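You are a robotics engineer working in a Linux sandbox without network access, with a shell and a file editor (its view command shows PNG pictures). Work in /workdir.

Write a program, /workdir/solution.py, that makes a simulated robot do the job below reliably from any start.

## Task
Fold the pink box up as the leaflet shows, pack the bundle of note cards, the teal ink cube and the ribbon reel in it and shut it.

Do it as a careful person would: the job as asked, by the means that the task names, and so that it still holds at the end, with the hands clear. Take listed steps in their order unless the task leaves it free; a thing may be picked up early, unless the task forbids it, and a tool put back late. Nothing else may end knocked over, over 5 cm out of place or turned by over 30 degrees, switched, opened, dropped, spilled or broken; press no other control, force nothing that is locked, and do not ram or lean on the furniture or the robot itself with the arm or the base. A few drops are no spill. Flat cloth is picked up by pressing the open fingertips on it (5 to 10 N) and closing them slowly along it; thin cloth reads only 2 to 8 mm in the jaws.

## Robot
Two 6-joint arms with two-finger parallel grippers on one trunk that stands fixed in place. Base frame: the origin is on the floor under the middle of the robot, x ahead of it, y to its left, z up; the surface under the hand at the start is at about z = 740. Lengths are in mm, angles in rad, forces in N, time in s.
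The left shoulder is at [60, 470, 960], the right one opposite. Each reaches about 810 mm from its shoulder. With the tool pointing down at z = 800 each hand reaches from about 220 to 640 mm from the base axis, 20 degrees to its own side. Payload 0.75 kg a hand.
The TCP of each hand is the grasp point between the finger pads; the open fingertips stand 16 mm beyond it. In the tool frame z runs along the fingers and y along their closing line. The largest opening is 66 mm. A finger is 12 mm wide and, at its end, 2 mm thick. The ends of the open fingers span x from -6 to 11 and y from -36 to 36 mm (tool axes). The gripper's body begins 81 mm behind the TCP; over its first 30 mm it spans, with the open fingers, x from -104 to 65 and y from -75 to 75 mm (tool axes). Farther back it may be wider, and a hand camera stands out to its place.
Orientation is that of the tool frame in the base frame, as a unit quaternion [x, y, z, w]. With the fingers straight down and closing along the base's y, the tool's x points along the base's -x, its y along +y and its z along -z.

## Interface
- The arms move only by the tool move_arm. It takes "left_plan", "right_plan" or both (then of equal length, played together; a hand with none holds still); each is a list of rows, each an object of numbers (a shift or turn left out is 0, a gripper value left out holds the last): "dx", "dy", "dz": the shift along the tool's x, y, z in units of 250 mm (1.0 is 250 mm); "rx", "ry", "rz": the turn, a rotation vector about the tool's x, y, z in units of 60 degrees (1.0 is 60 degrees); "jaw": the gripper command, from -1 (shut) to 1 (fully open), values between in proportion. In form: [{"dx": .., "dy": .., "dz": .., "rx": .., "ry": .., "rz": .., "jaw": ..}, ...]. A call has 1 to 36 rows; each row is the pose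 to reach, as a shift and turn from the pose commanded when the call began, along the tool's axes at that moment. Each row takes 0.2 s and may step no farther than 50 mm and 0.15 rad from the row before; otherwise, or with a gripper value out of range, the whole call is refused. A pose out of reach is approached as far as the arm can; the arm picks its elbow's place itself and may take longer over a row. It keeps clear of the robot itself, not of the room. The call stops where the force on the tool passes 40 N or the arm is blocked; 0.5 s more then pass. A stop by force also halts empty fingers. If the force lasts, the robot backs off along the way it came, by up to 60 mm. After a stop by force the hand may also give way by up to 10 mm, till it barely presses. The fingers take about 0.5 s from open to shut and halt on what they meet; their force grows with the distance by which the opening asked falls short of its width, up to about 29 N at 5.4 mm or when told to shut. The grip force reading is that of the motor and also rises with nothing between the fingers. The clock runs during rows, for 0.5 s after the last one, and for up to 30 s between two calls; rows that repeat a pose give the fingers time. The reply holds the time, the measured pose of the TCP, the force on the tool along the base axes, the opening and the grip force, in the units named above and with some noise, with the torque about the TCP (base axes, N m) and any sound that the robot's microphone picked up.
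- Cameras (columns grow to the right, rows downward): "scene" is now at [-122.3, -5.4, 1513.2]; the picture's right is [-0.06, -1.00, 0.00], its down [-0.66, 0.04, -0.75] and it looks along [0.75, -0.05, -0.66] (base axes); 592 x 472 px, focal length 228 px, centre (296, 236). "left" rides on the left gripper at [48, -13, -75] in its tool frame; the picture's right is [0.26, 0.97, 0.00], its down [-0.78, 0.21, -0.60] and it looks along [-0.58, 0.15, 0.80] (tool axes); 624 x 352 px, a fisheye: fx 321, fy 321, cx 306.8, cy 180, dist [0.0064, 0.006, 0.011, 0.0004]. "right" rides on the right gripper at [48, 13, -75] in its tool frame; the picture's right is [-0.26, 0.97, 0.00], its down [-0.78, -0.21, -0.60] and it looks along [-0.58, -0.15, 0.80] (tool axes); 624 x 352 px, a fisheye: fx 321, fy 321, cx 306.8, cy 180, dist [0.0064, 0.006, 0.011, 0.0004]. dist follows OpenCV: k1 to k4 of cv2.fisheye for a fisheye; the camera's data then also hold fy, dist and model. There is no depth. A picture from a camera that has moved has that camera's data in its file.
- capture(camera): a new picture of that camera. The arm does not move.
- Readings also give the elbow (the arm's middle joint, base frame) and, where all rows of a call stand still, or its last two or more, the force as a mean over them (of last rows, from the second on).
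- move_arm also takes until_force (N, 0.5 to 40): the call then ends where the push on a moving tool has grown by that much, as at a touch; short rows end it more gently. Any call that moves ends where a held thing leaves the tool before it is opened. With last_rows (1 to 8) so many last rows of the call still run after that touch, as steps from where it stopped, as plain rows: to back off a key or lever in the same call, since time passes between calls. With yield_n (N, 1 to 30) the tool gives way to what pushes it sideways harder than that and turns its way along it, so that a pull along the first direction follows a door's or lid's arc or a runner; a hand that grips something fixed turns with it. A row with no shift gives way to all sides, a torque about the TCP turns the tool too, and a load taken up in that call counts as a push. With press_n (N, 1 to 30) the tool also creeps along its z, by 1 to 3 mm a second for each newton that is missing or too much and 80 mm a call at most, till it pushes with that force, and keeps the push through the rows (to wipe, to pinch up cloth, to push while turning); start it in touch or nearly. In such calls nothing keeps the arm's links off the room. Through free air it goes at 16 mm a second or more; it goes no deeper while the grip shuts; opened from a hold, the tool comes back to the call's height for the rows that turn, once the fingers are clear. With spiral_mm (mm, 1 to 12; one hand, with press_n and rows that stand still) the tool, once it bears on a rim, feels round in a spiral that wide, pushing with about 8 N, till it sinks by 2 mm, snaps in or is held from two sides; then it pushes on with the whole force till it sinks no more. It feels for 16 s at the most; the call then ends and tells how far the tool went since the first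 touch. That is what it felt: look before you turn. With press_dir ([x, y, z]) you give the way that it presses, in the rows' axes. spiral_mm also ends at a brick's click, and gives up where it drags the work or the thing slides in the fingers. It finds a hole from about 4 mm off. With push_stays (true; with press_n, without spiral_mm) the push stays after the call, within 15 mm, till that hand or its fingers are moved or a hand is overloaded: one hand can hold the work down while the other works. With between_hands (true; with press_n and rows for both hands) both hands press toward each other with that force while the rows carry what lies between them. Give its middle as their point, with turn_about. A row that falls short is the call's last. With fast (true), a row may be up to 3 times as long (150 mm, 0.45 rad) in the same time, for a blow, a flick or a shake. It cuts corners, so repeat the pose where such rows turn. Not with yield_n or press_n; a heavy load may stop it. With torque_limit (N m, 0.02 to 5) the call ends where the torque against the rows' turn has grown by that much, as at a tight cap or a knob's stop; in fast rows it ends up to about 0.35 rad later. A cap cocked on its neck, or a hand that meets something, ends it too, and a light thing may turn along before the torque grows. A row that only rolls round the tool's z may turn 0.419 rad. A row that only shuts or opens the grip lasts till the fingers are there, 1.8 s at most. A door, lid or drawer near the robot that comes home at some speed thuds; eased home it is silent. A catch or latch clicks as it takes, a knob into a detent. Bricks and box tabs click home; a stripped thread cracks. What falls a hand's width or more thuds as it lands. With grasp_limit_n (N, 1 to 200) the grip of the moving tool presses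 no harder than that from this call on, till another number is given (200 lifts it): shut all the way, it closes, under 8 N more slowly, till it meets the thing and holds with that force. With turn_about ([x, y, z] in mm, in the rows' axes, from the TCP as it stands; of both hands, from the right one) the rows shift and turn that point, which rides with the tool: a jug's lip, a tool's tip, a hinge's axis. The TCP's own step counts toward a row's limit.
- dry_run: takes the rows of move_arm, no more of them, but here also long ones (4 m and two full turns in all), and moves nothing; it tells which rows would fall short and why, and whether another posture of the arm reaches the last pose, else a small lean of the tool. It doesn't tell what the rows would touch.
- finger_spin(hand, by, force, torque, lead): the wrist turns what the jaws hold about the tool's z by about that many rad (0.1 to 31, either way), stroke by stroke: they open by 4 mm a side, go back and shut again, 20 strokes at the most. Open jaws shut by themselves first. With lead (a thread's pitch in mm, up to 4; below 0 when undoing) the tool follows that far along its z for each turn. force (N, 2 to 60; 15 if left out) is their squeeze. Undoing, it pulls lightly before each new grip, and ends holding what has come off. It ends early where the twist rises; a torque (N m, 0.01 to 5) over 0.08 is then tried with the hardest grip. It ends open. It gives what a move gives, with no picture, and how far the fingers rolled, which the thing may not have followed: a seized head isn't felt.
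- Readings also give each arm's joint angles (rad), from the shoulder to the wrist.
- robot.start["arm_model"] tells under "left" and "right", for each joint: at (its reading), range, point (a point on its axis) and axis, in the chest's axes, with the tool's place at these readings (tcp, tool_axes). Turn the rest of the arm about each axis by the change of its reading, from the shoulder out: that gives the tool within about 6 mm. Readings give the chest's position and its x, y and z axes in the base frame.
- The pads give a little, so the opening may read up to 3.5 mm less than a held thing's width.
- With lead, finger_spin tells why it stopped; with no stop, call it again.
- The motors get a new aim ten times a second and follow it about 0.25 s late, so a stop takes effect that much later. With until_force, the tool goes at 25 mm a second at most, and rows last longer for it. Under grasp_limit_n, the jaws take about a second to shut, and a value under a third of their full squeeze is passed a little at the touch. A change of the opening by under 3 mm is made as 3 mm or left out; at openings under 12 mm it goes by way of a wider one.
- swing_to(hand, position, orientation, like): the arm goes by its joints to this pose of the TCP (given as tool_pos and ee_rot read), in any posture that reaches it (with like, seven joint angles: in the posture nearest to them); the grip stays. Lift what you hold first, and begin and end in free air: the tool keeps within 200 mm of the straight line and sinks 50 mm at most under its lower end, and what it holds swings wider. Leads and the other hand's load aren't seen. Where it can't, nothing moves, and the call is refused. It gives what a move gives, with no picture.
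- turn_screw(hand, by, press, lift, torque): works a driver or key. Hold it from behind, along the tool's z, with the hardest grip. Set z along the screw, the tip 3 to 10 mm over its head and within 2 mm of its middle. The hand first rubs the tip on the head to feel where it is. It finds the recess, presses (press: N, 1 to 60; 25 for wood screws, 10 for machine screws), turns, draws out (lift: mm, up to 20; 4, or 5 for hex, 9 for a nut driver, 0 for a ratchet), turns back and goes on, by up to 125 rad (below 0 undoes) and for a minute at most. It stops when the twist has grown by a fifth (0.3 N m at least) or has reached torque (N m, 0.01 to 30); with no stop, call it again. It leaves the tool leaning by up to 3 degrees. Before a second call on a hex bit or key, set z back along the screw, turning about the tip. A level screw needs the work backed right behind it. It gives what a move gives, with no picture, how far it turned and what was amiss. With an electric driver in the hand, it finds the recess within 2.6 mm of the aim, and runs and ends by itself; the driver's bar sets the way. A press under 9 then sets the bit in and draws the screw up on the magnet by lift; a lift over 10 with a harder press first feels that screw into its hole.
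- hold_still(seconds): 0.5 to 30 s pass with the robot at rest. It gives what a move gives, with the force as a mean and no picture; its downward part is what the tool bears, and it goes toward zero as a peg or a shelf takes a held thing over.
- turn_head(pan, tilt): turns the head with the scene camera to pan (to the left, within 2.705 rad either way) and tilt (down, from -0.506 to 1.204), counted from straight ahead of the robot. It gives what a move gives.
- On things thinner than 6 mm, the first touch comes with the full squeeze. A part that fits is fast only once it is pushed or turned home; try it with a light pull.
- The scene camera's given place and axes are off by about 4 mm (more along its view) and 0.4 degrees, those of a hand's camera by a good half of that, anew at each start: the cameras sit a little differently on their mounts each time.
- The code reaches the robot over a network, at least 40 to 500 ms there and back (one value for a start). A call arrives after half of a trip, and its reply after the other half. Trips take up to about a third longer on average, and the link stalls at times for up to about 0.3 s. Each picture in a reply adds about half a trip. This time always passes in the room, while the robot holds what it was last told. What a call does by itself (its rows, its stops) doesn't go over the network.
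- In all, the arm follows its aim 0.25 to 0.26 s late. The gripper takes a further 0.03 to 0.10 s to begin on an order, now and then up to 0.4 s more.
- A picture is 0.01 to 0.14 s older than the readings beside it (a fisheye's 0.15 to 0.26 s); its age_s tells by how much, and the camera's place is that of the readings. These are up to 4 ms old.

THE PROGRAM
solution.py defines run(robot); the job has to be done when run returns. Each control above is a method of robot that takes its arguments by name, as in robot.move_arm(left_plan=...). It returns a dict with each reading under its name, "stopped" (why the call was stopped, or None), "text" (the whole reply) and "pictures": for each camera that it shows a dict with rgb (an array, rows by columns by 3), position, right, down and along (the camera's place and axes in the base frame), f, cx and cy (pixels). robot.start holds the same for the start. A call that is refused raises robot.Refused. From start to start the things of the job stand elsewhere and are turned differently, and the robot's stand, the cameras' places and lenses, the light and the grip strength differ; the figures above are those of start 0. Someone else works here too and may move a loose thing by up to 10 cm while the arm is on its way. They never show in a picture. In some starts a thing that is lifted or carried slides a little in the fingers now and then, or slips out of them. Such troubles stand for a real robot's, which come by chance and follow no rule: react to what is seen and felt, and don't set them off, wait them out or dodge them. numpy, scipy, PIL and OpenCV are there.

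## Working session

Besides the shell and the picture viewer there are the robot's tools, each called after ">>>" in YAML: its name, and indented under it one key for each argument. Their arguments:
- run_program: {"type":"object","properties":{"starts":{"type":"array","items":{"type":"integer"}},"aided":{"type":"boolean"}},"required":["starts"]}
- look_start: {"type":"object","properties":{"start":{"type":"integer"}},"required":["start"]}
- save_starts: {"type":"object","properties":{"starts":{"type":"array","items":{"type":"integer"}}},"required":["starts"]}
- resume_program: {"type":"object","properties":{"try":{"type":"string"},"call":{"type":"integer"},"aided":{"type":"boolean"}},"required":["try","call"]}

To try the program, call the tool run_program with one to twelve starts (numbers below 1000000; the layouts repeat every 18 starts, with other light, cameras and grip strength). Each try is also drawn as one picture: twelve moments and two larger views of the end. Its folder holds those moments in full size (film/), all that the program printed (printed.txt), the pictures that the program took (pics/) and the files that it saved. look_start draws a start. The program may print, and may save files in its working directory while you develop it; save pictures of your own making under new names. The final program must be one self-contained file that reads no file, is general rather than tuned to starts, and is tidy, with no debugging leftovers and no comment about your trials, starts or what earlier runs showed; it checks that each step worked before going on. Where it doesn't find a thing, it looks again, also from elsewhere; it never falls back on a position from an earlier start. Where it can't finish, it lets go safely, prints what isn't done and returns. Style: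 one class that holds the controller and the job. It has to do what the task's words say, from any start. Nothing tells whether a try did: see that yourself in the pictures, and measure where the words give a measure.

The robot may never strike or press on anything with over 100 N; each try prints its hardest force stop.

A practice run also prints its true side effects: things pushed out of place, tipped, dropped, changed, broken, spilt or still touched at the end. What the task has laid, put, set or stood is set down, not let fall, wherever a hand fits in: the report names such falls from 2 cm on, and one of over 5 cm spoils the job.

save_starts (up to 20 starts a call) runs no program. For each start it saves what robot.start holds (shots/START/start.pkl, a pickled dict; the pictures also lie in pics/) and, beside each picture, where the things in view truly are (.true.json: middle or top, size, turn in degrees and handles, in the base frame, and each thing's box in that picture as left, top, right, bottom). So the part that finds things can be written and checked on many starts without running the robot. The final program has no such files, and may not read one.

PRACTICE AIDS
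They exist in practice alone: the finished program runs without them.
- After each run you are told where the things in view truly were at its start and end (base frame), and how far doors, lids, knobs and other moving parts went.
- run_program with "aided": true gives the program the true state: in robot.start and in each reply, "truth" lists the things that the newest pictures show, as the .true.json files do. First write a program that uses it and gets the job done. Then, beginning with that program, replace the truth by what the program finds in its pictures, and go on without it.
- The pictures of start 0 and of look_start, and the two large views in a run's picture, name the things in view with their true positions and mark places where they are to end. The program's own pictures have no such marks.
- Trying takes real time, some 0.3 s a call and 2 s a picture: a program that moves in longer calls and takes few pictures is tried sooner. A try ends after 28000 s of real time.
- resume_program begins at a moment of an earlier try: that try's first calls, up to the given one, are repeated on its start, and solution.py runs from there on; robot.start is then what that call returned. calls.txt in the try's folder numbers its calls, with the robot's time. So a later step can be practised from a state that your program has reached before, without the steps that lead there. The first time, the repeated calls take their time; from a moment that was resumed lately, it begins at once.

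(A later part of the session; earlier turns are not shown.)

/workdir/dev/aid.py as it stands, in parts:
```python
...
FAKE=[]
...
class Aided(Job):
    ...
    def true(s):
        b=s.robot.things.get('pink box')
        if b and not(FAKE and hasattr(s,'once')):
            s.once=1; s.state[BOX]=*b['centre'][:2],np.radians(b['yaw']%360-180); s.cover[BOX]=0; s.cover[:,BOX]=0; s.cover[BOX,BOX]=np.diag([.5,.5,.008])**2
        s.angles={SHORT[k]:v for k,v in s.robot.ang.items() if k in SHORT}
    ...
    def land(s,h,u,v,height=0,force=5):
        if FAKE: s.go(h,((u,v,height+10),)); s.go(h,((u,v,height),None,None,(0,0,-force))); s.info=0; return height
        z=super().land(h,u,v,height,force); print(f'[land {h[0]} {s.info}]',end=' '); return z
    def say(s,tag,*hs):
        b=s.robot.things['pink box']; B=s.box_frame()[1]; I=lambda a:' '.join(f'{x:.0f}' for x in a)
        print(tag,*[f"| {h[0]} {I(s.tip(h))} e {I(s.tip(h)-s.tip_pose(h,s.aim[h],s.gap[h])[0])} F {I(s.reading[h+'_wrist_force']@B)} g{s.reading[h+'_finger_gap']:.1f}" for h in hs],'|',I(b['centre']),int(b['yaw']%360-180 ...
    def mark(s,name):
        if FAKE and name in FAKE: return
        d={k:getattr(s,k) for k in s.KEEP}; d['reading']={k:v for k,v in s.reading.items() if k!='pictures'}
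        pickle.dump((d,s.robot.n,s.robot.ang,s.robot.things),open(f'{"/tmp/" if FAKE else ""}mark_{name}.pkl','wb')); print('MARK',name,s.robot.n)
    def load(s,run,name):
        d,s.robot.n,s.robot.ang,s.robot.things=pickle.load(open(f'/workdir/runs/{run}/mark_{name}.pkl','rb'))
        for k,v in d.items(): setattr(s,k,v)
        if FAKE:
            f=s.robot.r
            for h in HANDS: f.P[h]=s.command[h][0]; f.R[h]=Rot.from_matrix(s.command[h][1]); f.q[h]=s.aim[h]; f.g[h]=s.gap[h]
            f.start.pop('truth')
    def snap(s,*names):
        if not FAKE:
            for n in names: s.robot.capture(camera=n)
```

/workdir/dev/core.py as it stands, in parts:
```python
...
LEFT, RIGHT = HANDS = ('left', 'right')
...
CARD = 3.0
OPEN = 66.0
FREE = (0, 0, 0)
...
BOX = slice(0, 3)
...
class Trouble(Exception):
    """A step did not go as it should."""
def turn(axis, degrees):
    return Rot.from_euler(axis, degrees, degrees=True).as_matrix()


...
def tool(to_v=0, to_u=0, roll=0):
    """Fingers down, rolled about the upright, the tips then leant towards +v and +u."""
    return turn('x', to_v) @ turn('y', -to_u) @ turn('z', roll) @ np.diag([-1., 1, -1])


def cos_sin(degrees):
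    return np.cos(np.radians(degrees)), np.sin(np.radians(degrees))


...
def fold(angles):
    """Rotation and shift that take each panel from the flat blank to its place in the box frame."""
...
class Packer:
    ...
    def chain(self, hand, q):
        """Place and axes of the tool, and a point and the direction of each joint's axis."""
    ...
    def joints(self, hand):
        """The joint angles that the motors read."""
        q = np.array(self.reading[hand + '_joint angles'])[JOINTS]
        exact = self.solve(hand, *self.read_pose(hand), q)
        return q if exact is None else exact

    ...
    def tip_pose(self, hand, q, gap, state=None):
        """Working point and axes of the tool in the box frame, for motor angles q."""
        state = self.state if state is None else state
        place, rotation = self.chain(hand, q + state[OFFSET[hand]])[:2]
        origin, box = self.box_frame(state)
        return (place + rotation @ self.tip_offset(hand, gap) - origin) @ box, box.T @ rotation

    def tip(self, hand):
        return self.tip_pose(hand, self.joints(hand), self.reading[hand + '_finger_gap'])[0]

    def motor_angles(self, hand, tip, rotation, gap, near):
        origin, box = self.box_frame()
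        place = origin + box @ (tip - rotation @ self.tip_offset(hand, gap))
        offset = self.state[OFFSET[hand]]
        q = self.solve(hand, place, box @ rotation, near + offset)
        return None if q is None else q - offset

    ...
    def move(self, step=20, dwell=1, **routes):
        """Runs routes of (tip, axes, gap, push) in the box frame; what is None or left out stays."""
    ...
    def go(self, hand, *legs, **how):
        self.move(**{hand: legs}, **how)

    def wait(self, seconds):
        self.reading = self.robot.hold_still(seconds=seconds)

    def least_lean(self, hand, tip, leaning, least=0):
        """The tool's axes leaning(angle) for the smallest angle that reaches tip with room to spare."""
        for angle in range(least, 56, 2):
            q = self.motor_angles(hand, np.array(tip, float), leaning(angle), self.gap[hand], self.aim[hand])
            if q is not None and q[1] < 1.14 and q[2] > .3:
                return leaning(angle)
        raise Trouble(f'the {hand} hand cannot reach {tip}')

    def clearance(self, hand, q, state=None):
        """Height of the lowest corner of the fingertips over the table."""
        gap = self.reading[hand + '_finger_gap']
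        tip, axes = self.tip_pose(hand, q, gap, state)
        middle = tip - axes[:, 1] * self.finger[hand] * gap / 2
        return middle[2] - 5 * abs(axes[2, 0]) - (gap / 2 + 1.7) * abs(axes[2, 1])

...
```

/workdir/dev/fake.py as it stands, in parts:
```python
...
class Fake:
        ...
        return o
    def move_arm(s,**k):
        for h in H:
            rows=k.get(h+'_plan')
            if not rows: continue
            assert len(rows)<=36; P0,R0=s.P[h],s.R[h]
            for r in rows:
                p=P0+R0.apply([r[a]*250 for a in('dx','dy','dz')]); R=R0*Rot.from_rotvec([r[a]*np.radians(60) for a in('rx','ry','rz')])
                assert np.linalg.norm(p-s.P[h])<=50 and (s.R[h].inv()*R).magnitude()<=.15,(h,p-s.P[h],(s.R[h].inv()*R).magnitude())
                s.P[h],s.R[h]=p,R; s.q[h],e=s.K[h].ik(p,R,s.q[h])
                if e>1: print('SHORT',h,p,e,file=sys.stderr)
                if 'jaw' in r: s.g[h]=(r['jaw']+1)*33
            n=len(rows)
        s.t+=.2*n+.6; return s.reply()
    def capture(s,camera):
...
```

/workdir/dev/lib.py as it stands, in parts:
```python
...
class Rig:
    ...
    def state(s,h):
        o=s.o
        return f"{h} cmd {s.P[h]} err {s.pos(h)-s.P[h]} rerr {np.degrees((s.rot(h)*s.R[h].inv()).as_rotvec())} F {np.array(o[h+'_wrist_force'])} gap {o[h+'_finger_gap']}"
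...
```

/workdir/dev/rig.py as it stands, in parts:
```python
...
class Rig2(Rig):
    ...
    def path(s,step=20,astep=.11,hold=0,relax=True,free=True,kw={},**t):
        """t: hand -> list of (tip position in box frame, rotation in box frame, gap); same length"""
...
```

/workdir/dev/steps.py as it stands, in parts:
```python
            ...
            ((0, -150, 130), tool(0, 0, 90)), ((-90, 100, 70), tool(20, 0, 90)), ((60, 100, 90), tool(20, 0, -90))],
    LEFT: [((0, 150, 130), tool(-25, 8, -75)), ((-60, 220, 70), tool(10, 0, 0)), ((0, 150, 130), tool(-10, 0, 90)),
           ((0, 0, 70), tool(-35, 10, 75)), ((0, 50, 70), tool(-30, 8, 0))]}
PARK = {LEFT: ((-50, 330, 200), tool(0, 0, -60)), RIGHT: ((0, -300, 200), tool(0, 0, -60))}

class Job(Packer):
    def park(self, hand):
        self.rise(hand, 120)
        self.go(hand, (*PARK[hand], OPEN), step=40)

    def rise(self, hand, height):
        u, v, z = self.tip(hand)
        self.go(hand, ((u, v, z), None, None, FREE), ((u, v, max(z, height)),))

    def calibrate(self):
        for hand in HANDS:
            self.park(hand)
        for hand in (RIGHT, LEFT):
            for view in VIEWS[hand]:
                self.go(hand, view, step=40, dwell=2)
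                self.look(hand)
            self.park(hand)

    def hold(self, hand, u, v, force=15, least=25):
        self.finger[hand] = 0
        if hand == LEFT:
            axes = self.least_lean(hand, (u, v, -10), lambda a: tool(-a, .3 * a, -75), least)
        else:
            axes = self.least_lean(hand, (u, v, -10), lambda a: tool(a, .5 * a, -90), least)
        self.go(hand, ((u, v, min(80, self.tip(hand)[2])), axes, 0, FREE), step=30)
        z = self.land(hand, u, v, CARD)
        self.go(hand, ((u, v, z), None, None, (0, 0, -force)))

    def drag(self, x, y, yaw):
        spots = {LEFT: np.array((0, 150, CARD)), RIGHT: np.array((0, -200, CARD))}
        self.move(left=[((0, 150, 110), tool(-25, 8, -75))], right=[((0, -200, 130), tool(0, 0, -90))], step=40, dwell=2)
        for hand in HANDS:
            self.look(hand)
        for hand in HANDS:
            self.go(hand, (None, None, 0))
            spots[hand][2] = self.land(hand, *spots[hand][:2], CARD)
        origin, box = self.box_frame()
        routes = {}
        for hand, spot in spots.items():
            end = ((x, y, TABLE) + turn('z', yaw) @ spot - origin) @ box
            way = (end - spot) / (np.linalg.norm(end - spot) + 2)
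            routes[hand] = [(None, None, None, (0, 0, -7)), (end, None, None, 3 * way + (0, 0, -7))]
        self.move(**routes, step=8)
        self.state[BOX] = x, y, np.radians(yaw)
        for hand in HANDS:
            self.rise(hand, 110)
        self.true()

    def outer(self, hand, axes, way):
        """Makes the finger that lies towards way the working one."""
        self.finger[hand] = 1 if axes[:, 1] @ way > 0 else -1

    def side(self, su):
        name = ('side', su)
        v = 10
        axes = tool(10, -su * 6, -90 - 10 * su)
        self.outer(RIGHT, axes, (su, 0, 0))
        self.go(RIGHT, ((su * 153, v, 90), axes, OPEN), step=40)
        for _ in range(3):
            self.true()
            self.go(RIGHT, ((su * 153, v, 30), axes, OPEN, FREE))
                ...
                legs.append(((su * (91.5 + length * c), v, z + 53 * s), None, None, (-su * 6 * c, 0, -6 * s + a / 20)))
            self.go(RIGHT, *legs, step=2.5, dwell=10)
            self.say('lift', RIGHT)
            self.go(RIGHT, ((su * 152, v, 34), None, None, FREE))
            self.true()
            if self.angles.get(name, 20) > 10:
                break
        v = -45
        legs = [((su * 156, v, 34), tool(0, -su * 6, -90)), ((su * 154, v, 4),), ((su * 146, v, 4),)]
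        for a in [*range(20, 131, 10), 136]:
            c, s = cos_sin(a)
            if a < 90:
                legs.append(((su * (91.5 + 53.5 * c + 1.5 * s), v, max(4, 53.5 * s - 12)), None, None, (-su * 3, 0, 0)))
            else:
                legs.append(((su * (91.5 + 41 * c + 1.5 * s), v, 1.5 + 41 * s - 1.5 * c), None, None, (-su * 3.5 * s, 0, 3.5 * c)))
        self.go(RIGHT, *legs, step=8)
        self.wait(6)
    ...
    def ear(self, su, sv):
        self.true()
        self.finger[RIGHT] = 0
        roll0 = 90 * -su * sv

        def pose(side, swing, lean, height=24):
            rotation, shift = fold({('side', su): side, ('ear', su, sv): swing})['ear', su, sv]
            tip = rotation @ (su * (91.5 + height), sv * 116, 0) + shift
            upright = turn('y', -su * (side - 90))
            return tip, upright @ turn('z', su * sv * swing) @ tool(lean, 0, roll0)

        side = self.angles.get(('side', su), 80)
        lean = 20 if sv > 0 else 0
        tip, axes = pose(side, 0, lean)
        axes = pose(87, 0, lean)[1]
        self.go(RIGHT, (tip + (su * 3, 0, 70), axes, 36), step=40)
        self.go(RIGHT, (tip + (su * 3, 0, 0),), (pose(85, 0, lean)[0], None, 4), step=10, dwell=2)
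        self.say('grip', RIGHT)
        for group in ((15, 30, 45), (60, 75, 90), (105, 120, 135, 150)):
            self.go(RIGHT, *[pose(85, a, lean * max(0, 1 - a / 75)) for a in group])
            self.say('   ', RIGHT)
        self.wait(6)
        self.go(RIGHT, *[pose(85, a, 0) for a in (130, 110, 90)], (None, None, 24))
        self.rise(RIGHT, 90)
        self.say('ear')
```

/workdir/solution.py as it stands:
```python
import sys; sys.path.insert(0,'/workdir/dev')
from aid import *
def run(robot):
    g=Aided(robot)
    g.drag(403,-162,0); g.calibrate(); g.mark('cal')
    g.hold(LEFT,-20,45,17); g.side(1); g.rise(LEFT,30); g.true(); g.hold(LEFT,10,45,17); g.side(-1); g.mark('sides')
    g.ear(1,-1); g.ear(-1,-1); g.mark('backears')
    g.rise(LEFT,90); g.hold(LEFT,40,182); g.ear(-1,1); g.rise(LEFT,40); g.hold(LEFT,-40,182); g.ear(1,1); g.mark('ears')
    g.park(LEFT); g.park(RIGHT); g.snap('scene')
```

>>> run_program:
  starts: [5]
  aided: true

```text
start 5: the program crashed; ended at 278 s after 111 calls; force stops 0; side effects: order box is still touched; picture: runs/039_start5/film.png
truly, at the start (base frame, mm): pink box middle [409.0, -114.0, 741.0], turned -176.0 degrees; bundle of note cards middle [460.0, 163.0, 757.0], turned -86.0 degrees; pink box inside top [409.0, -116.0, 743.0], turned -176.0 degrees; teal ink cube middle [369.0, 157.0, 757.0], turned -86.0 degrees; ribbon reel middle [293.0, 151.0, 757.0], turned -86.0 degrees; order board middle [383.0, 158.0, 744.0], turned -86.0 degrees; folded yellow t-shirt middle [381.0, 411.0, 792.0], turned -90.0 degrees; pink box inner wall middle [398.0, 53.0, 741.0], turned to -0.0 degrees (shut 90.0, open 0.0); folded yellow t-shirt middle [387.0, 405.0, 771.0], turned -89.0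 degrees; pink box wall top middle [400.0, 23.0, 741.0], turned to -0.0 degrees (shut 90.0, open 0.0); pink box right side middle [291.0, -122.0, 741.0], turned to 0.0 degrees (shut 90.0, open 0.0); pink box right front ear middle [284.0, -15.0, 741.0], turned to -0.0 degrees (shut 90.0, open 0.0); folded yellow t-shirt middle [390.0, 409.0, 750.0], turned -91.0 degrees; pink box front wall middle [402.0, -6.0, 741.0], turned to -0.0 degrees (shut 90.0, open 0.0); pink box right back ear middle [298.0, -230.0, 741.0], turned to 0.0 degrees (shut 90.0, open 0.0); pink box left front ear middle [520.0, 1.0, 741.0], turned to -0.0 degrees (shut 90.0, open 0.0)
truly, at the end (base frame, mm): pink box middle [407.0, -159.0, 741.0], turned -180.0 degrees; bundle of note cards middle [460.0, 163.0, 757.0], turned -86.0 degrees; pink box inside top [407.0, -160.0, 743.0], turned -180.0 degrees; teal ink cube middle [369.0, 157.0, 757.0], turned -86.0 degrees; ribbon reel middle [293.0, 151.0, 757.0], turned -86.0 degrees; pink box front wall middle [407.0, -51.0, 742.0], turned to 0.2 degrees (shut 90.0, open 0.0); pink box back wall middle [408.0, -267.0, 742.0], turned to 0.0 degrees (shut 90.0, open 0.0); pink box right back ear middle [290.0, -267.0, 742.0], turned to 0.0 degrees (shut 90.0, open 0.0); pink box wall top middle [406.0, -21.0, 742.0], turned to -0.1 degrees (shut 90.0, open 0.0); pink box right side middle [289.0, -160.0, 742.0], turned to 0.0 degrees (shut 90.0, open 0.0); pink box inner wall middle [406.0, 9.0, 742.0], turned to 0.1 degrees (shut 90.0, open 0.0); pink box left side middle [526.0, -158.0, 742.0], turned to 1.6 degrees (shut 90.0, open 0.0); pink box left front ear middle [525.0, -50.0, 742.0], turned to 0.1 degrees (shut 90.0, open 0.0);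 pink box right front ear middle [289.0, -52.0, 742.0], turned to 0.0 degrees (shut 90.0, open 0.0); pink box lid middle [409.0, -370.0, 742.0], turned to -0.0 degrees (shut 90.0, open 0.0); pink box right lid wing middle [302.0, -374.0, 742.0], turned to 0.1 degrees (shut 90.0, open 0.0)
truly, parts that move: pink box inner wall turns from 90 (shut) to 0 (open) degrees: -0 at the start, -0 to 0.2 on the way, 0.1 at the end; pink box wall top turns from 90 (shut) to 0 (open) degrees: -0 at the start, -0.2 to -0 on the way, -0.1 at the end; pink box right side turns from 90 (shut) to 0 (open) degrees: 0 at the start, 0 to 0 on the way, 0 at the end; pink box right front ear turns from 90 (shut) to 0 (open) degrees: -0 at the start, -0 to -0 on the way, 0 at the end; pink box front wall turns from 90 (shut) to 0 (open) degrees: -0 at the start, -0 to 0.2 on the way, 0.2 at the end; pink box right back ear turns from 90 (shut) to 0 (open) degrees: 0 at the start, 0 to 0 on the way, 0 at the end; pink box left front ear turns from 90 (shut) to 0 (open) degrees: -0 at the start, -0 to 0.1 on the way, 0.1 at the end; pink box lid turns from 90 (shut) to 0 (open) degrees: 0 at the start, 0 to 0 on the way, -0 at the end
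[land l -1.8] [land r -4.7] MARK cal 44
[land l 0.9] [land r 1.5] lift | r 118 14 33 e -7 4 -3 F 17 10 -6 g65.6 | 400 -162 741 -1  
[land r 0.8] lift | r 119 13 33 e -6 3 -3 F 16 9 -6 g65.6 | 394 -163 741 -2  
[land r 0.4] lift | r 120 14 32 e -6 4 -3 F 14 9 -6 g65.6 | 389 -165 741 -5  
held | r 58 -44 30 e -5 1 -1 F 8 6 -5 g65.6 | 389 -165 741 -5  
side | 389 -165 741 -5  
[land l 0.4] [land r -1.2] lift | r -120 9 36 e 5 -1 2 F -1 -1 -9 g65.6 | 396 -161 741 -3  
[land r -0.9] lift | r -121 10 34 e 5 -0 0 F -2 0 -9 g65.6 | 403 -160 741 -1  ls=2
[land r -0.8] lift | r -120 9 36 e 5 -1 2 F -2 -0 -8 g65.6 | 408 -159 741 0  ls=2
held | r -61 -45 29 e 2 -0 -2 F -5 -5 3 g65.6 | 408 -159 741 0  ls=2
side | 408 -159 741 0  ls=2
MARK sides 98
grip | r 93 -113 25 e -1 3 -0 F 10 4 -2 g3.1 | 408 -159 741 0  
    | r 66 -104 27 e -1 1 -1 F 2 3 -1 g3.1 | 408 -159 741 0  
    | r 55 -78 27 e -1 0 -2 F -0 0 -2 g3.1 | 408 -159 741 0  
    | r 75 -45 30 e -0 0 3 F -12 -8 0 g3.1 | 408 -159 741 0  
ear | 408 -159 741 0  ls=2
grip | r -95 -117 25 e -1 -1 -0 F 2 1 -3 g4.8 | 407 -159 741 0  ls=2
    | r -68 -105 27 e -1 0 -0 F 1 1 -1 g4.8 | 407 -159 741 0  ls=2
    | r -56 -79 29 e -0 -1 1 F 0 -1 -1 g4.8 | 407 -159 741 0  ls=2
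  !! 111 stopped in row 12 (right hand): the arm was blocked (hand on the other arm); the commanded pose is now the measured one
Traceback (most recent call last):
  File "solution.py", line 7, in run
    g.ear(1,-1); g.ear(-1,-1); g.mark('backears')
                 ~~~~~^^^^^^^
  File "/workdir/dev/steps.py", line 118, in ear
    self.go(RIGHT, *[pose(85, a, lean * max(0, 1 - a / 75)) for a in group])
    ~~~~~~~^^^^^^^^^^^^^^^^^^^^^^^^^^^^^^^^^^^^^^^^^^^^^^^^^^^^^^^^^^^^^^^^^
  File "/workdir/dev/core.py", line 286, in go
    self.move(**{hand: legs}, **how)
    ~~~~~~~~~^^^^^^^^^^^^^^^^^^^^^^^
  File "/workdir/dev/core.py", line 252, in move
    self.play(plans)
    ~~~~~~~~~^^^^^^^
  File "/workdir/dev/core.py", line 283, in play
    raise Trouble(self.reading['stopped'] or 'a pose was out of reach')
core.Trouble: stopped in row 12 (right hand): the arm was blocked (hand on the other arm); the commanded pose is now the measured one
```

```bash
cd /workdir; cat $(ls -d runs/* | tail -1)/printed.txt | head -22
```

```text
[land l -1.8] [land r -4.7] MARK cal 44
[land l 0.9] [land r 1.5] lift | r 118 14 33 e -7 4 -3 F 17 10 -6 g65.6 | 400 -162 741 -1  
[land r 0.8] lift | r 119 13 33 e -6 3 -3 F 16 9 -6 g65.6 | 394 -163 741 -2  
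[land r 0.4] lift | r 120 14 32 e -6 4 -3 F 14 9 -6 g65.6 | 389 -165 741 -5  
held | r 58 -44 30 e -5 1 -1 F 8 6 -5 g65.6 | 389 -165 741 -5  
side | 389 -165 741 -5  
[land l 0.4] [land r -1.2] lift | r -120 9 36 e 5 -1 2 F -1 -1 -9 g65.6 | 396 -161 741 -3  
[land r -0.9] lift | r -121 10 34 e 5 -0 0 F -2 0 -9 g65.6 | 403 -160 741 -1  ls=2
[land r -0.8] lift | r -120 9 36 e 5 -1 2 F -2 -0 -8 g65.6 | 408 -159 741 0  ls=2
held | r -61 -45 29 e 2 -0 -2 F -5 -5 3 g65.6 | 408 -159 741 0  ls=2
side | 408 -159 741 0  ls=2
MARK sides 98
grip | r 93 -113 25 e -1 3 -0 F 10 4 -2 g3.1 | 408 -159 741 0  
    | r 66 -104 27 e -1 1 -1 F 2 3 -1 g3.1 | 408 -159 741 0  
    | r 55 -78 27 e -1 0 -2 F -0 0 -2 g3.1 | 408 -159 741 0  
    | r 75 -45 30 e -0 0 3 F -12 -8 0 g3.1 | 408 -159 741 0  
ear | 408 -159 741 0  ls=2
grip | r -95 -117 25 e -1 -1 -0 F 2 1 -3 g4.8 | 407 -159 741 0  ls=2
    | r -68 -105 27 e -1 0 -0 F 1 1 -1 g4.8 | 407 -159 741 0  ls=2
    | r -56 -79 29 e -0 -1 1 F 0 -1 -1 g4.8 | 407 -159 741 0  ls=2
  !! 111 stopped in row 12 (right hand): the arm was blocked (hand on the other arm); the commanded pose is now the measured one
Traceback (most recent call last):
```

```bash
cd /workdir/dev; cat > body.py <<'E'
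import numpy as np
from scipy.spatial import cKDTree
def grid(x,y,z,d=10): return np.stack(np.meshgrid(*[np.linspace(a,b,max(2,int((b-a)/d)+1)) for a,b in (x,y,z)]),-1).reshape(-1,3)
def parts(hand,gap):
    f=[]
    for t in np.linspace(0,95,14):
        for s in (1,-1): f.append(grid((-2-.2*t,8+.21*t),sorted((s*gap/2,s*(gap/2+2+min(.4*t,32)))),(16-t,16-t),8))
    sy=13 if hand=='right' else -13
    return dict(finger=np.vstack(f),rail=grid((-35,35),(-75,75),(-115,-81)),bracket=grid((-104,-35),(-28,28),(-150,-81)),eye=grid((30,65),(sy-18,sy+18),(-105,-72)),wrist=grid((-32,32),(-32,32),(-235,-115),16))
def cloud(hand,chain,gap):
    p,R,pts,_=chain; d={k:v@R.T+p for k,v in parts(hand,gap).items()}
    ring=grid((-25,25),(-25,25),(-25,25),25); d['fore']=np.vstack([pts[2]+(pts[4]-pts[2])*t+ring for t in np.linspace(0,1,10)])
    return np.vstack(list(d.values())),np.concatenate([[k]*len(v) for k,v in d.items()])
def dist(a,b):
    d,i=cKDTree(b[0]).query(a[0]); k=d.argmin(); return d[k],str(a[1][k]),str(b[1][i[k]])
E
cat > fk.py <<'E'
import sys,runpy,io,contextlib,traceback; sys.path.insert(0,'/workdir/dev')
from fake import Fake,H
import aid,body; aid.FAKE.append(1)
class F(Fake):
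    worst={}
    def row(s):
        C={h:body.cloud(h,s.K[h].chain(s.q[h]),s.g[h]) for h in H}; d=body.dist(C['left'],C['right'])
        st=[x for x in traceback.extract_stack() if 'solution' in x.filename or 'steps' in x.filename]; key=(s.calls,)+tuple(f'{x.name}:{x.lineno}' for x in st)
        if d[0]<LIM and d<s.worst.get(key,(99,)): s.worst[key]=d
        for h in H:
            z=C[h][0][:,2]-740; z[C[h][1]=='finger']=99; k=z.argmin()
            if z[k]<30 and z[k]<s.worst.get(key+(h,),(99,))[0]: s.worst[key+(h,)]=(z[k],'low',str(C[h][1][k]))
LIM=float(sys.argv[2]) if len(sys.argv)>2 else 25
f=F(int(sys.argv[1]))
with contextlib.redirect_stdout(io.StringIO()):
    try: runpy.run_path('/workdir/solution.py')['run'](f)
    except aid.Trouble as e: print([(x.name,x.lineno) for x in traceback.extract_tb(e.__traceback__) if 'solution' in x.filename or 'steps' in x.filename],e,file=sys.stderr)
for k,v in f.worst.items(): print(*k,round(v[0]),*v[1:])
print('fake done',f.calls,'calls',round(f.t),'s')
E
python3 - <<'E'
s=open('fake.py').read()
s=s.replace("""                if 'jaw' in r: s.g[h]=(r['jaw']+1)*33
""","""                if 'jaw' in r: s.g[h]=(r['jaw']+1)*33
                tr.setdefault(h,[]).append((s.q[h],s.g[h]))
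""").replace("""    def move_arm(s,**k):
""","""    def row(s): pass
    def move_arm(s,**k):
        tr={}
""").replace("""        s.t+=.2*n+.6;""","""        for i in sorted({*range(0,n,2),n-1}):
            for h in tr: s.q[h],s.g[h]=tr[h][i]
            s.row()
        s.t+=.2*n+.6;""")
open('fake.py','w').write(s)
E
cd ..; time python3 dev/fk.py 5 30
```

```text
31 run:6 hold:36 left 29 low eye
37 run:6 side:73 21 bracket rail
38 run:6 side:79 14 bracket rail
39 run:6 side:81 24 bracket rail
40 run:6 side:93 15 bracket eye
42 run:6 side:96 16 bracket rail
43 run:6 rise:18 28 bracket rail
44 run:6 hold:35 26 bracket rail
46 run:6 hold:36 left 17 low eye
47 run:6 hold:37 left 26 low eye
48 run:6 side:68 left 26 low eye
48 run:6 side:68 14 bracket eye
49 run:6 side:71 left 26 low eye
49 run:6 side:71 22 rail finger
50 run:6 side:72 20 rail finger
50 run:6 side:72 left 26 low eye
51 run:6 side:72 19 rail rail
51 run:6 side:72 left 26 low eye
52 run:6 side:73 19 rail finger
52 run:6 side:73 left 26 low eye
53 run:6 side:79 10 bracket rail
53 run:6 side:79 left 26 low eye
54 run:6 side:81 21 rail finger
54 run:6 side:81 left 26 low eye
55 run:6 side:71 22 rail finger
55 run:6 side:71 left 26 low eye
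56 run:6 side:72 19 rail finger
56 run:6 side:72 left 26 low eye
57 run:6 side:72 19 rail rail
57 run:6 side:72 left 26 low eye
58 run:6 side:73 19 rail finger
58 run:6 side:73 left 26 low eye
59 run:6 side:79 10 bracket rail
59 run:6 side:79 left 26 low eye
60 run:6 side:81 21 rail finger
60 run:6 side:81 left 26 low eye
61 run:6 side:71 21 rail finger
61 run:6 side:71 left 26 low eye
62 run:6 side:72 19 rail finger
62 run:6 side:72 left 26 low eye
63 run:6 side:72 19 rail rail
63 run:6 side:72 left 26 low eye
64 run:6 side:73 18 rail finger
64 run:6 side:73 left 26 low eye
65 run:6 side:79 10 bracket rail
65 run:6 side:79 left 26 low eye
66 run:6 side:81 20 rail finger
66 run:6 side:81 left 26 low eye
67 run:6 side:93 left 26 low eye
67 run:6 side:93 4 bracket eye
69 run:6 side:96 5 bracket eye
69 run:6 side:96 left 26 low eye
70 run:7 ear:114 left 26 low eye
70 run:7 ear:114 28 bracket rail
71 run:7 ear:115 left 26 low eye
72 run:7 ear:118 left 26 low eye
73 run:7 ear:118 left 26 low eye
73 run:7 ear:118 23 bracket rail
74 run:7 ear:118 14 bracket eye
74 run:7 ear:118 left 26 low eye
76 run:7 ear:121 19 bracket eye
76 run:7 ear:121 left 26 low eye
77 run:7 ear:122 rise:18 24 bracket rail
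77 run:7 ear:122 rise:18 left 26 low eye
78 run:7 ear:114 left 26 low eye
79 run:7 ear:115 left 26 low eye
80 run:7 ear:118 left 26 low eye
81 run:7 ear:118 left 26 low eye
81 run:7 ear:118 22 bracket rail
82 run:7 ear:118 1 bracket bracket
82 run:7 ear:118 left 26 low eye
84 run:7 ear:121 1 bracket bracket
84 run:7 ear:121 left 26 low eye
85 run:7 ear:122 rise:18 22 bracket rail
85 run:7 ear:122 rise:18 left 26 low eye
86 run:8 rise:18 left 22 low eye
86 run:8 rise:18 26 bracket rail
93 run:8 ear:118 3 rail bracket
94 run:8 ear:118 1 bracket bracket
95 run:8 ear:118 30 bracket rail
97 run:8 ear:121 21 bracket bracket
98 run:8 ear:122 rise:18 21 bracket bracket
99 run:8 rise:18 24 bracket bracket
100 run:8 hold:35 1 bracket rail
101 run:8 hold:36 3 bracket rail
102 run:8 hold:36 5 bracket rail
103 run:8 hold:37 3 bracket rail
104 run:8 ear:114 4 bracket rail
107 run:8 ear:118 25 bracket eye
108 run:8 ear:118 28 bracket rail
110 run:8 ear:121 18 bracket rail
fake done 116 calls 289 s
real	0m7.584s
user	0m7.539s
sys	0m0.080s
```

```bash
cd /workdir/dev; python3 - <<'E'
s=open('steps.py').read()
s=s.replace("def hold(self, hand, u, v, force=15, least=25):","def hold(self, hand, u, v, force=15, least=20, roll=90):").replace("tool(-a, .3 * a, -75), least)","tool(-a, .4 * a, roll), least)")
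s=s.replace("self.go(hand, ((u, v, min(80, self.tip(hand)[2])), axes, 0, FREE), step=30)","self.go(hand, ((u, v, min(100, self.tip(hand)[2])), axes, 0, FREE), step=30)")
a=s.index("    def side("); b=s.index("        v = -45")
s=s[:a]+'''    def lift(self, su, P=13, C=9, N=17, v=20, lean=6, inside=2):
        axes = tool(10, -su * lean, -90 - 10 * su)
        self.outer(RIGHT, axes, (su, 0, 0))
        self.true()
        self.go(RIGHT, ((su * 153, v, min(90, self.tip(RIGHT)[2])), axes, OPEN, FREE), step=40)
        z = self.land(RIGHT, su * 153, v, force=3)
        self.go(RIGHT, ((su * (145 - inside), v, z), None, None, (-su * 4, 0, -2)), step=3)
        self.move(left=[(None, None, None, (su * C, 0, -N))], right=[(None, None, None, (-su * P, 0, -1))])
        self.say('push', RIGHT, LEFT)
        for a in (3, 6, 10, 20, 30, 40):
            c, s = cos_sin(a)
            length = 53.5 - inside - 3 * min(a, 20) / 20
            ease = np.interp(a, (10, 30), (1, 0))
            p = 5 + (P - 5) * ease
            self.move(right=[((su * (91.5 + length * c), v, z + 53 * s), None, None, (-su * p * c, 0, -p * s + 2))],
                      left=[(None, None, None, (su * C * ease, 0, -N))], step=2.5)
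            self.say(f'  {a}', RIGHT)
        self.wait(3)
        self.go(RIGHT, ((su * 152, v, 34), None, None, FREE))
        self.say('off', LEFT)

    def side(self, su):
        self.true()
        self.outer(RIGHT, tool(0, 0, -90), (su, 0, 0))
'''+s[b:]
open('steps.py','w').write(s)
s=open('fk.py').read()
s=s.replace("key=(s.calls,)+tuple","key=tuple").replace("z[k]<30","z[k]<20").replace("key+(h,)","(h,)")
open('fk.py','w').write(s)
E
cat > ../solution.py <<'E'
import sys; sys.path.insert(0,'/workdir/dev')
from aid import *
def run(robot):
    g=Aided(robot); g.load('039_start5','cal')
    g.hold(LEFT,-10,55,17); g.lift(1); g.rise(RIGHT,90); g.go(RIGHT,((100,-100,120),),((-150,-100,120),)); g.lift(-1)
E
cd ..; python3 dev/fk.py 5
```

```text
run:5 lift:70 1 rail eye
run:5 lift:77 0 rail eye
run:5 lift:67 22 rail finger
run:5 lift:68 14 rail rail
run:5 lift:69 13 rail eye
run:5 lift:81 11 rail eye
fake done 32 calls 58 s
```

```bash
cd /workdir/dev; sed -i 's/least=20, roll=90):/least=20, roll=90, aside=.4):/; s/tool(-a, .4 \* a, roll), least)/tool(-a, aside * a, roll), least)/' steps.py
cat > ../solution.py <<'E'
import sys; sys.path.insert(0,'/workdir/dev')
from aid import *
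def run(robot):
    g=Aided(robot); g.load('039_start5','cal')
    g.hold(LEFT,-20,55,17); g.lift(1); g.rise(RIGHT,90); g.go(RIGHT,((100,-100,120),),((-150,-100,120),)); g.rise(LEFT,30); g.true(); g.hold(LEFT,20,60,17,aside=0); g.lift(-1)
E
cd ..; python3 dev/fk.py 5
```

```text
run:5 lift:70 9 eye rail
run:5 lift:77 9 eye rail
left -4 low bracket
fake done 37 calls 66 s
```

```bash
cd /workdir/dev; sed -i 's/least=20, roll=90, aside=.4):/least=24, roll=-65, aside=.45):/' steps.py
cat > ../solution.py <<'E'
import sys; sys.path.insert(0,'/workdir/dev')
from aid import *
def run(robot):
    g=Aided(robot); g.load('039_start5','cal')
    g.hold(LEFT,-30,58,17); g.lift(1)
    g.rise(RIGHT,90); g.go(RIGHT,((100,-100,120),),((-150,-100,120),)); g.rise(LEFT,30); g.true(); g.hold(LEFT,28,60,17)
    g.lift(-1)
E
cd ..; python3 dev/fk.py 5
```

```text
run:5 lift:68 22 bracket rail
run:5 lift:69 11 bracket rail
run:5 lift:70 3 bracket rail
run:5 lift:77 1 bracket finger
run:5 lift:81 9 bracket rail
run:7 lift:69 18 rail rail
run:7 lift:70 3 rail finger
run:7 lift:77 2 rail finger
run:7 lift:81 22 rail rail
fake done 37 calls 63 s
```

```bash
cd /workdir/dev; cat > seek.py <<'E'
import pickle,types,itertools
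from core import *
import body
g=Packer(types.SimpleNamespace(start=pickle.load(open('/workdir/shots/5/start.pkl','rb'))))
def place(x=405,y=-175,th=0): g.state[BOX]=x,y,np.radians(th)
place()
def cl(h,p,R,gap=0,f=0,roll=None):
    g.finger[h]=f if f in(0,) else (1 if R[:,1]@np.array(f)>0 else -1)
    q=g.motor_angles(h,np.array(p,float),R,gap,g.aim[h])
    if q is None:
        q0=g.aim[h].copy(); az=q0[0]
        for d in (-2,2):
            q0[5]=az+d; q=g.motor_angles(h,np.array(p,float),R,gap,q0)
            if q is not None: break
    if q is None or q[1]>1.15 or q[2]<.3 or abs(q[5])>2.95: return None
    return body.cloud(h,g.chain(h,q),gap)
def low(c): return (c[0][:,2]-740)[c[1]!='finger'].min()
def seek(other,h,spots,leans,rolls=range(-180,180,30),lo=25,n=5,gap=0):
    assert all(o is not None for o in other),[o is None for o in other]
    O=(np.vstack([o[0] for o in other]),np.concatenate([o[1] for o in other])); out=[]
    for p,(a,b),r in itertools.product(spots,leans,rolls):
        c=cl(h,(*p,3)[:3],tool(a,b,r),gap)
        if c is None or low(c)<lo: continue
        out.append((*body.dist(c,O),p,a,b,r,round(low(c))))
    for o in sorted(out,key=lambda o:-o[0])[:n]: print(round(o[0]),*o[1:])
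    print()
E
cat > t1.py <<'E'
from seek import *
L,R=HANDS; P=itertools.product
far=[cl(R,(u,20,z),tool(10,-6,-100),66,(1,0,0)) for u,z in((153,0),(128,35))]
seek(far,L,[(-25,50)],P((-20,-25,-30),(10,20)))
near=[cl(L,(u,50,z),tool(-12,6,-90),66,(-1,0,0)) for u,z in((-153,0),(-128,35))]
seek(near,R,[(20,30)],P((0,10,20),(0,-10,-20)))
def over(h,su,v,a,r): return [cl(h,(su*u,v,z),tool(a,-su*6,r),66,(su,0,0)) for u,z in((153,4),(130,25),(90,42),(62,30))]
seek(over(R,1,-50,0,-90)+over(R,-1,-50,0,-90),L,[(0,110),(0,170)],P((-20,-25,-30),(10,20)))
def ear(su,sv,h=R):
    out=[]
    for sw in (0,30,60,90,120,150):
        rot,sh=fold({('side',su):85,('ear',su,sv):sw})['ear',su,sv]
        out.append(cl(h,rot@(su*115.5,sv*116,0)+sh,turn('y',su*5)@turn('z',su*sv*sw)@tool(20*(sv>0)*max(0,1-sw/75),0,-90*su*sv),4))
    return out
seek(ear(1,-1)+ear(-1,-1),L,[(0,170)],P((-20,-25,-30),(10,20)))
seek(ear(1,1),L,[(-70,180),(-70,110),(-60,40)],P((0,-15,-30),(0,15,30)))
seek(ear(-1,1),L,[(70,180),(70,110)],P((-15,-30,-40),(-15,0,15)))
E
python3 t1.py
```

```text
64 rail rail (-25, 50) -30 20 -180 33
63 rail rail (-25, 50) -25 20 -180 41
59 eye finger (-25, 50) -20 20 -180 45
56 eye finger (-25, 50) -25 20 150 28
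51 eye finger (-25, 50) -20 20 150 37
Traceback (most recent call last):
  File "/workdir/dev/t1.py", line 6, in <module>
    seek(near,R,[(20,30)],P((0,10,20),(0,-10,-20)))
    ~~~~^^^^^^^^^^^^^^^^^^^^^^^^^^^^^^^^^^^^^^^^^^^
  File "/workdir/dev/seek.py", line 19, in seek
    assert all(o is not None for o in other),[o is None for o in other]
           ~~~^^^^^^^^^^^^^^^^^^^^^^^^^^^^^^
AssertionError: [False, True]
```

```bash
cd /workdir/dev; sed -i 's/tool(-12,6,-90)/tool(-20,6,-90)/; /^seek(far/d' t1.py; python3 t1.py
```

```text
58 eye finger (20, 30) 20 -20 -60 37
56 rail rail (20, 30) 10 -20 -60 53
52 eye finger (20, 30) 20 -20 -30 37
48 eye finger (20, 30) 20 -20 0 45
44 eye finger (20, 30) 10 -20 -30 52

148 eye eye (0, 170) -30 10 90 28
146 rail eye (0, 170) -30 10 120 28
141 eye eye (0, 170) -30 10 60 37
139 eye eye (0, 170) -30 20 60 33
139 eye eye (0, 170) -25 10 90 40

105 eye bracket (0, 170) -30 10 90 28
99 eye bracket (0, 170) -30 10 60 37
99 rail bracket (0, 170) -30 10 30 43
98 rail bracket (0, 170) -30 10 120 28
97 eye bracket (0, 170) -25 10 90 40

96 eye eye (-70, 180) -15 30 150 25
96 rail eye (-70, 180) -15 30 -180 25
91 eye eye (-70, 180) 0 30 -180 34
91 eye rail (-70, 180) -30 15 150 28
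90 rail rail (-70, 180) -15 30 90 38

44 rail bracket (70, 180) -30 0 90 34
40 eye bracket (70, 180) -30 0 60 34
40 rail bracket (70, 180) -40 0 0 29
40 rail bracket (70, 180) -40 0 -30 25
34 eye bracket (70, 180) -30 0 30 45
```

```bash
cd /workdir/dev; python3 - <<'E'
s=open('steps.py').read()
a=s.index("    def hold("); b=s.index("    def drag(")
s=s[:a]+'''    def hold(self, hand, u, v, axes, force=17):
        self.finger[hand] = 0
        self.rise(hand, 70)
        self.true()
        self.go(hand, ((u, v, 80), axes, 0), step=40)
        z = self.land(hand, u, v, CARD)
        self.go(hand, ((u, v, z), None, None, (0, 0, -force)))

'''+s[b:]
a=s.index("    def lift("); b=s.index("    def side(")
s=s[:a]+'''    def lift(self, hand, edge, inward, axes, lever=53.5, P=13, C=9, N=17, inside=2):
        holder = other(hand)
        edge, inward, up = np.array([*edge, 0.]), np.array([*inward, 0.]), np.array([0, 0, 1.])
        self.outer(hand, axes, -inward)
        self.true()
        self.go(hand, (edge - 10 * inward + 80 * up, axes, OPEN, FREE), step=40)
        edge[2] = self.land(hand, *(edge - 10 * inward)[:2], force=3)
        self.go(hand, (edge + inside * inward, None, None, 4 * inward - 2 * up), step=3)
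        self.move(**{holder: [(None, None, None, -C * inward - N * up)], hand: [(None, None, None, P * inward - up)]})
        self.say('push', hand, holder)
        for a in (3, 6, 10, 20, 30, 40):
            c, s = cos_sin(a)
            length = lever - inside - 3 * min(a, 20) / 20
            ease = np.interp(a, (10, 30), (1, 0))
            p = 5 + (P - 5) * ease
            self.move(**{hand: [(edge + (lever - length * c) * inward + lever * s * up, None, None, p * c * inward + (2 - p * s) * up)],
                         holder: [(None, None, None, -C * ease * inward - N * up)]}, step=2.5)
            self.say(f'  {a}', hand)
        self.wait(3)
        self.go(hand, (edge - 8 * inward + 34 * up, None, None, FREE))
        self.say('off', holder)

'''+s[b:]
s=s.replace("class Job(Packer):","def other(hand):\n    return LEFT if hand == RIGHT else RIGHT\n\n\nclass Job(Packer):")
s=s.replace("legs = [((su * 156, v, 34), tool(0, -su * 6, -90)),","legs = [((su * 156, v, 80), tool(0, -su * 6, -90), OPEN), ((su * 156, v, 34),),")
open('steps.py','w').write(s)
E
cat > ../solution.py <<'E'
import sys; sys.path.insert(0,'/workdir/dev')
from aid import *
L,R=HANDS
def run(robot):
    g=Aided(robot); g.load('039_start5','cal')
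    g.hold(L,-25,50,tool(-25,20,-180))
    g.lift(R,(145,30),(-1,0),tool(10,-6,-100))
    g.park(L)
    g.hold(R,20,30,tool(15,-20,-60))
    g.lift(L,(-145,50),(1,0),tool(-20,6,-105))
    g.park(R)
    g.hold(L,0,170,tool(-28,10,90))
    g.side(1); g.side(-1); g.mark('sides')
    g.ear(1,-1); g.ear(-1,-1); g.ear(1,1)
    g.park(R); g.hold(L,70,180,tool(-30,0,90))
    g.ear(-1,1); g.mark('ears')
    g.park(L); g.park(R); g.snap('scene')
E
cd ..; python3 dev/fk.py 5
```

```text
run:10 lift:80 23 finger eye
fake done 41 calls 76 s[('run', 12), ('hold', 37)] the left hand cannot reach [-27. 142.  78.]
```

```bash
cd /workdir/dev; python3 - <<'E'
s=open('core.py').read()
a=s.index("    def least_lean("); b=s.index("    def clearance(")
s=s[:a]+'''    def posture(self, hand, tip, axes, gap=OPEN):
        """Motor angles for a pose with the wrist unflipped and room to spare, or None."""
        for roll in (0, -2, 2):
            q = self.motor_angles(hand, np.array(tip, float), axes, gap, np.array([self.aim[hand][0], .6, 1, 0, 1.5, roll]))
            if q is not None and q[1] < 1.17 and q[2] > .25 and abs(q[3]) < 1.5 and q[4] > 0:
                return q
        return None

    def rise(self, hand, height):
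        u, v, z = self.tip(hand)
        self.go(hand, ((u, v, z), None, None, FREE), ((u, v, max(z, height)),))

    def travel(self, hand, tip, axes, gap=None, over=80):
        """Goes to a pose through the free air, turning the wrist the way that its range allows."""
        if self.tip(hand)[2] < over - 5:
            self.rise(hand, over)
        gap = self.gap[hand] if gap is None else gap
        above = (*tip[:2], max(tip[2], over))
        start, end = self.joints(hand), self.posture(hand, above, axes, gap)
        if end is None:
            raise Trouble(f'the {hand} hand cannot reach {np.round(tip)}')
        legs = []
        for t in np.linspace(0, 1, 2 + int(np.abs(end - start).max() / .1))[1:]:
            point, turned = self.tip_pose(hand, start + (end - start) * t, gap)
            legs.append(((*point[:2], max(point[2], over)), turned, gap))
        self.go(hand, *legs, (tip, axes), step=35, dwell=2)

'''+s[b:]
open('core.py','w').write(s)
s=open('steps.py').read()
a=s.index("    def park("); b=s.index("    def calibrate(")
s=s[:a]+'''    def park(self, hand):
        self.travel(hand, *PARK[hand], over=110)

'''+s[b:]
s=s.replace("self.go(hand, view, step=40, dwell=2)","self.travel(hand, *view, OPEN, over=60)")
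s=s.replace('''        self.rise(hand, 70)
        self.true()
        self.go(hand, ((u, v, 80), axes, 0), step=40)
''','''        self.true()
        self.travel(hand, (u, v, 80), axes, 0)
''')
s=s.replace("self.go(hand, (edge - 10 * inward + 80 * up, axes, OPEN, FREE), step=40)","self.travel(hand, edge - 10 * inward + 30 * up, axes, OPEN)")
s=s.replace("legs = [((su * 156, v, 80), tool(0, -su * 6, -90), OPEN), ((su * 156, v, 34),),","self.travel(RIGHT, (su * 156, v, 34), tool(0, -su * 6, -90), OPEN)\n        legs = [")
s=s.replace("self.go(RIGHT, (tip + (su * 3, 0, 70), axes, 36), step=40)","self.travel(RIGHT, tip + (su * 3, 0, 60), axes, 36)")
open('steps.py','w').write(s)
E
cd ..; python3 dev/fk.py 5
```

```text
run:10 lift:74 23 finger eye
fake done 72 calls 186 s[('run', 14), ('ear', 118)] the right hand cannot reach [ 72. 109.  27.]
```

```bash
cd /workdir; sed -i "s/g.load('039_start5','cal')/g.drag(403,-182,0); g.calibrate(); g.mark('cal')/" solution.py; sed -i 's/pose(85,/pose(87,/g' dev/steps.py; python3 dev/fk.py 5
```

```text
fake done 23 calls 77 s[('run', 5), ('calibrate', 24)] the left hand cannot reach [ 0  0 70]
```

```bash
cd /workdir; sed -i "s/((0, 0, 70), tool(-35, 10, 75)), ((0, 50, 70), tool(-30, 8, 0))/((-20, 30, 70), tool(-35, 14, 75)), ((-20, 70, 70), tool(-30, 12, 0))/; s/((-60, 220, 70), tool(10, 0, 0))/((-70, 240, 70), tool(8, 0, 0))/; s/((0, 150, 130), tool(-10, 0, 90))/((0, 160, 130), tool(-14, 5, 90))/" dev/steps.py; python3 dev/fk.py 5
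```

```text
left 7 low bracket
run:14 ear:121 20 eye rail
run:14 ear:122 22 eye rail
fake done 128 calls 358 s
```

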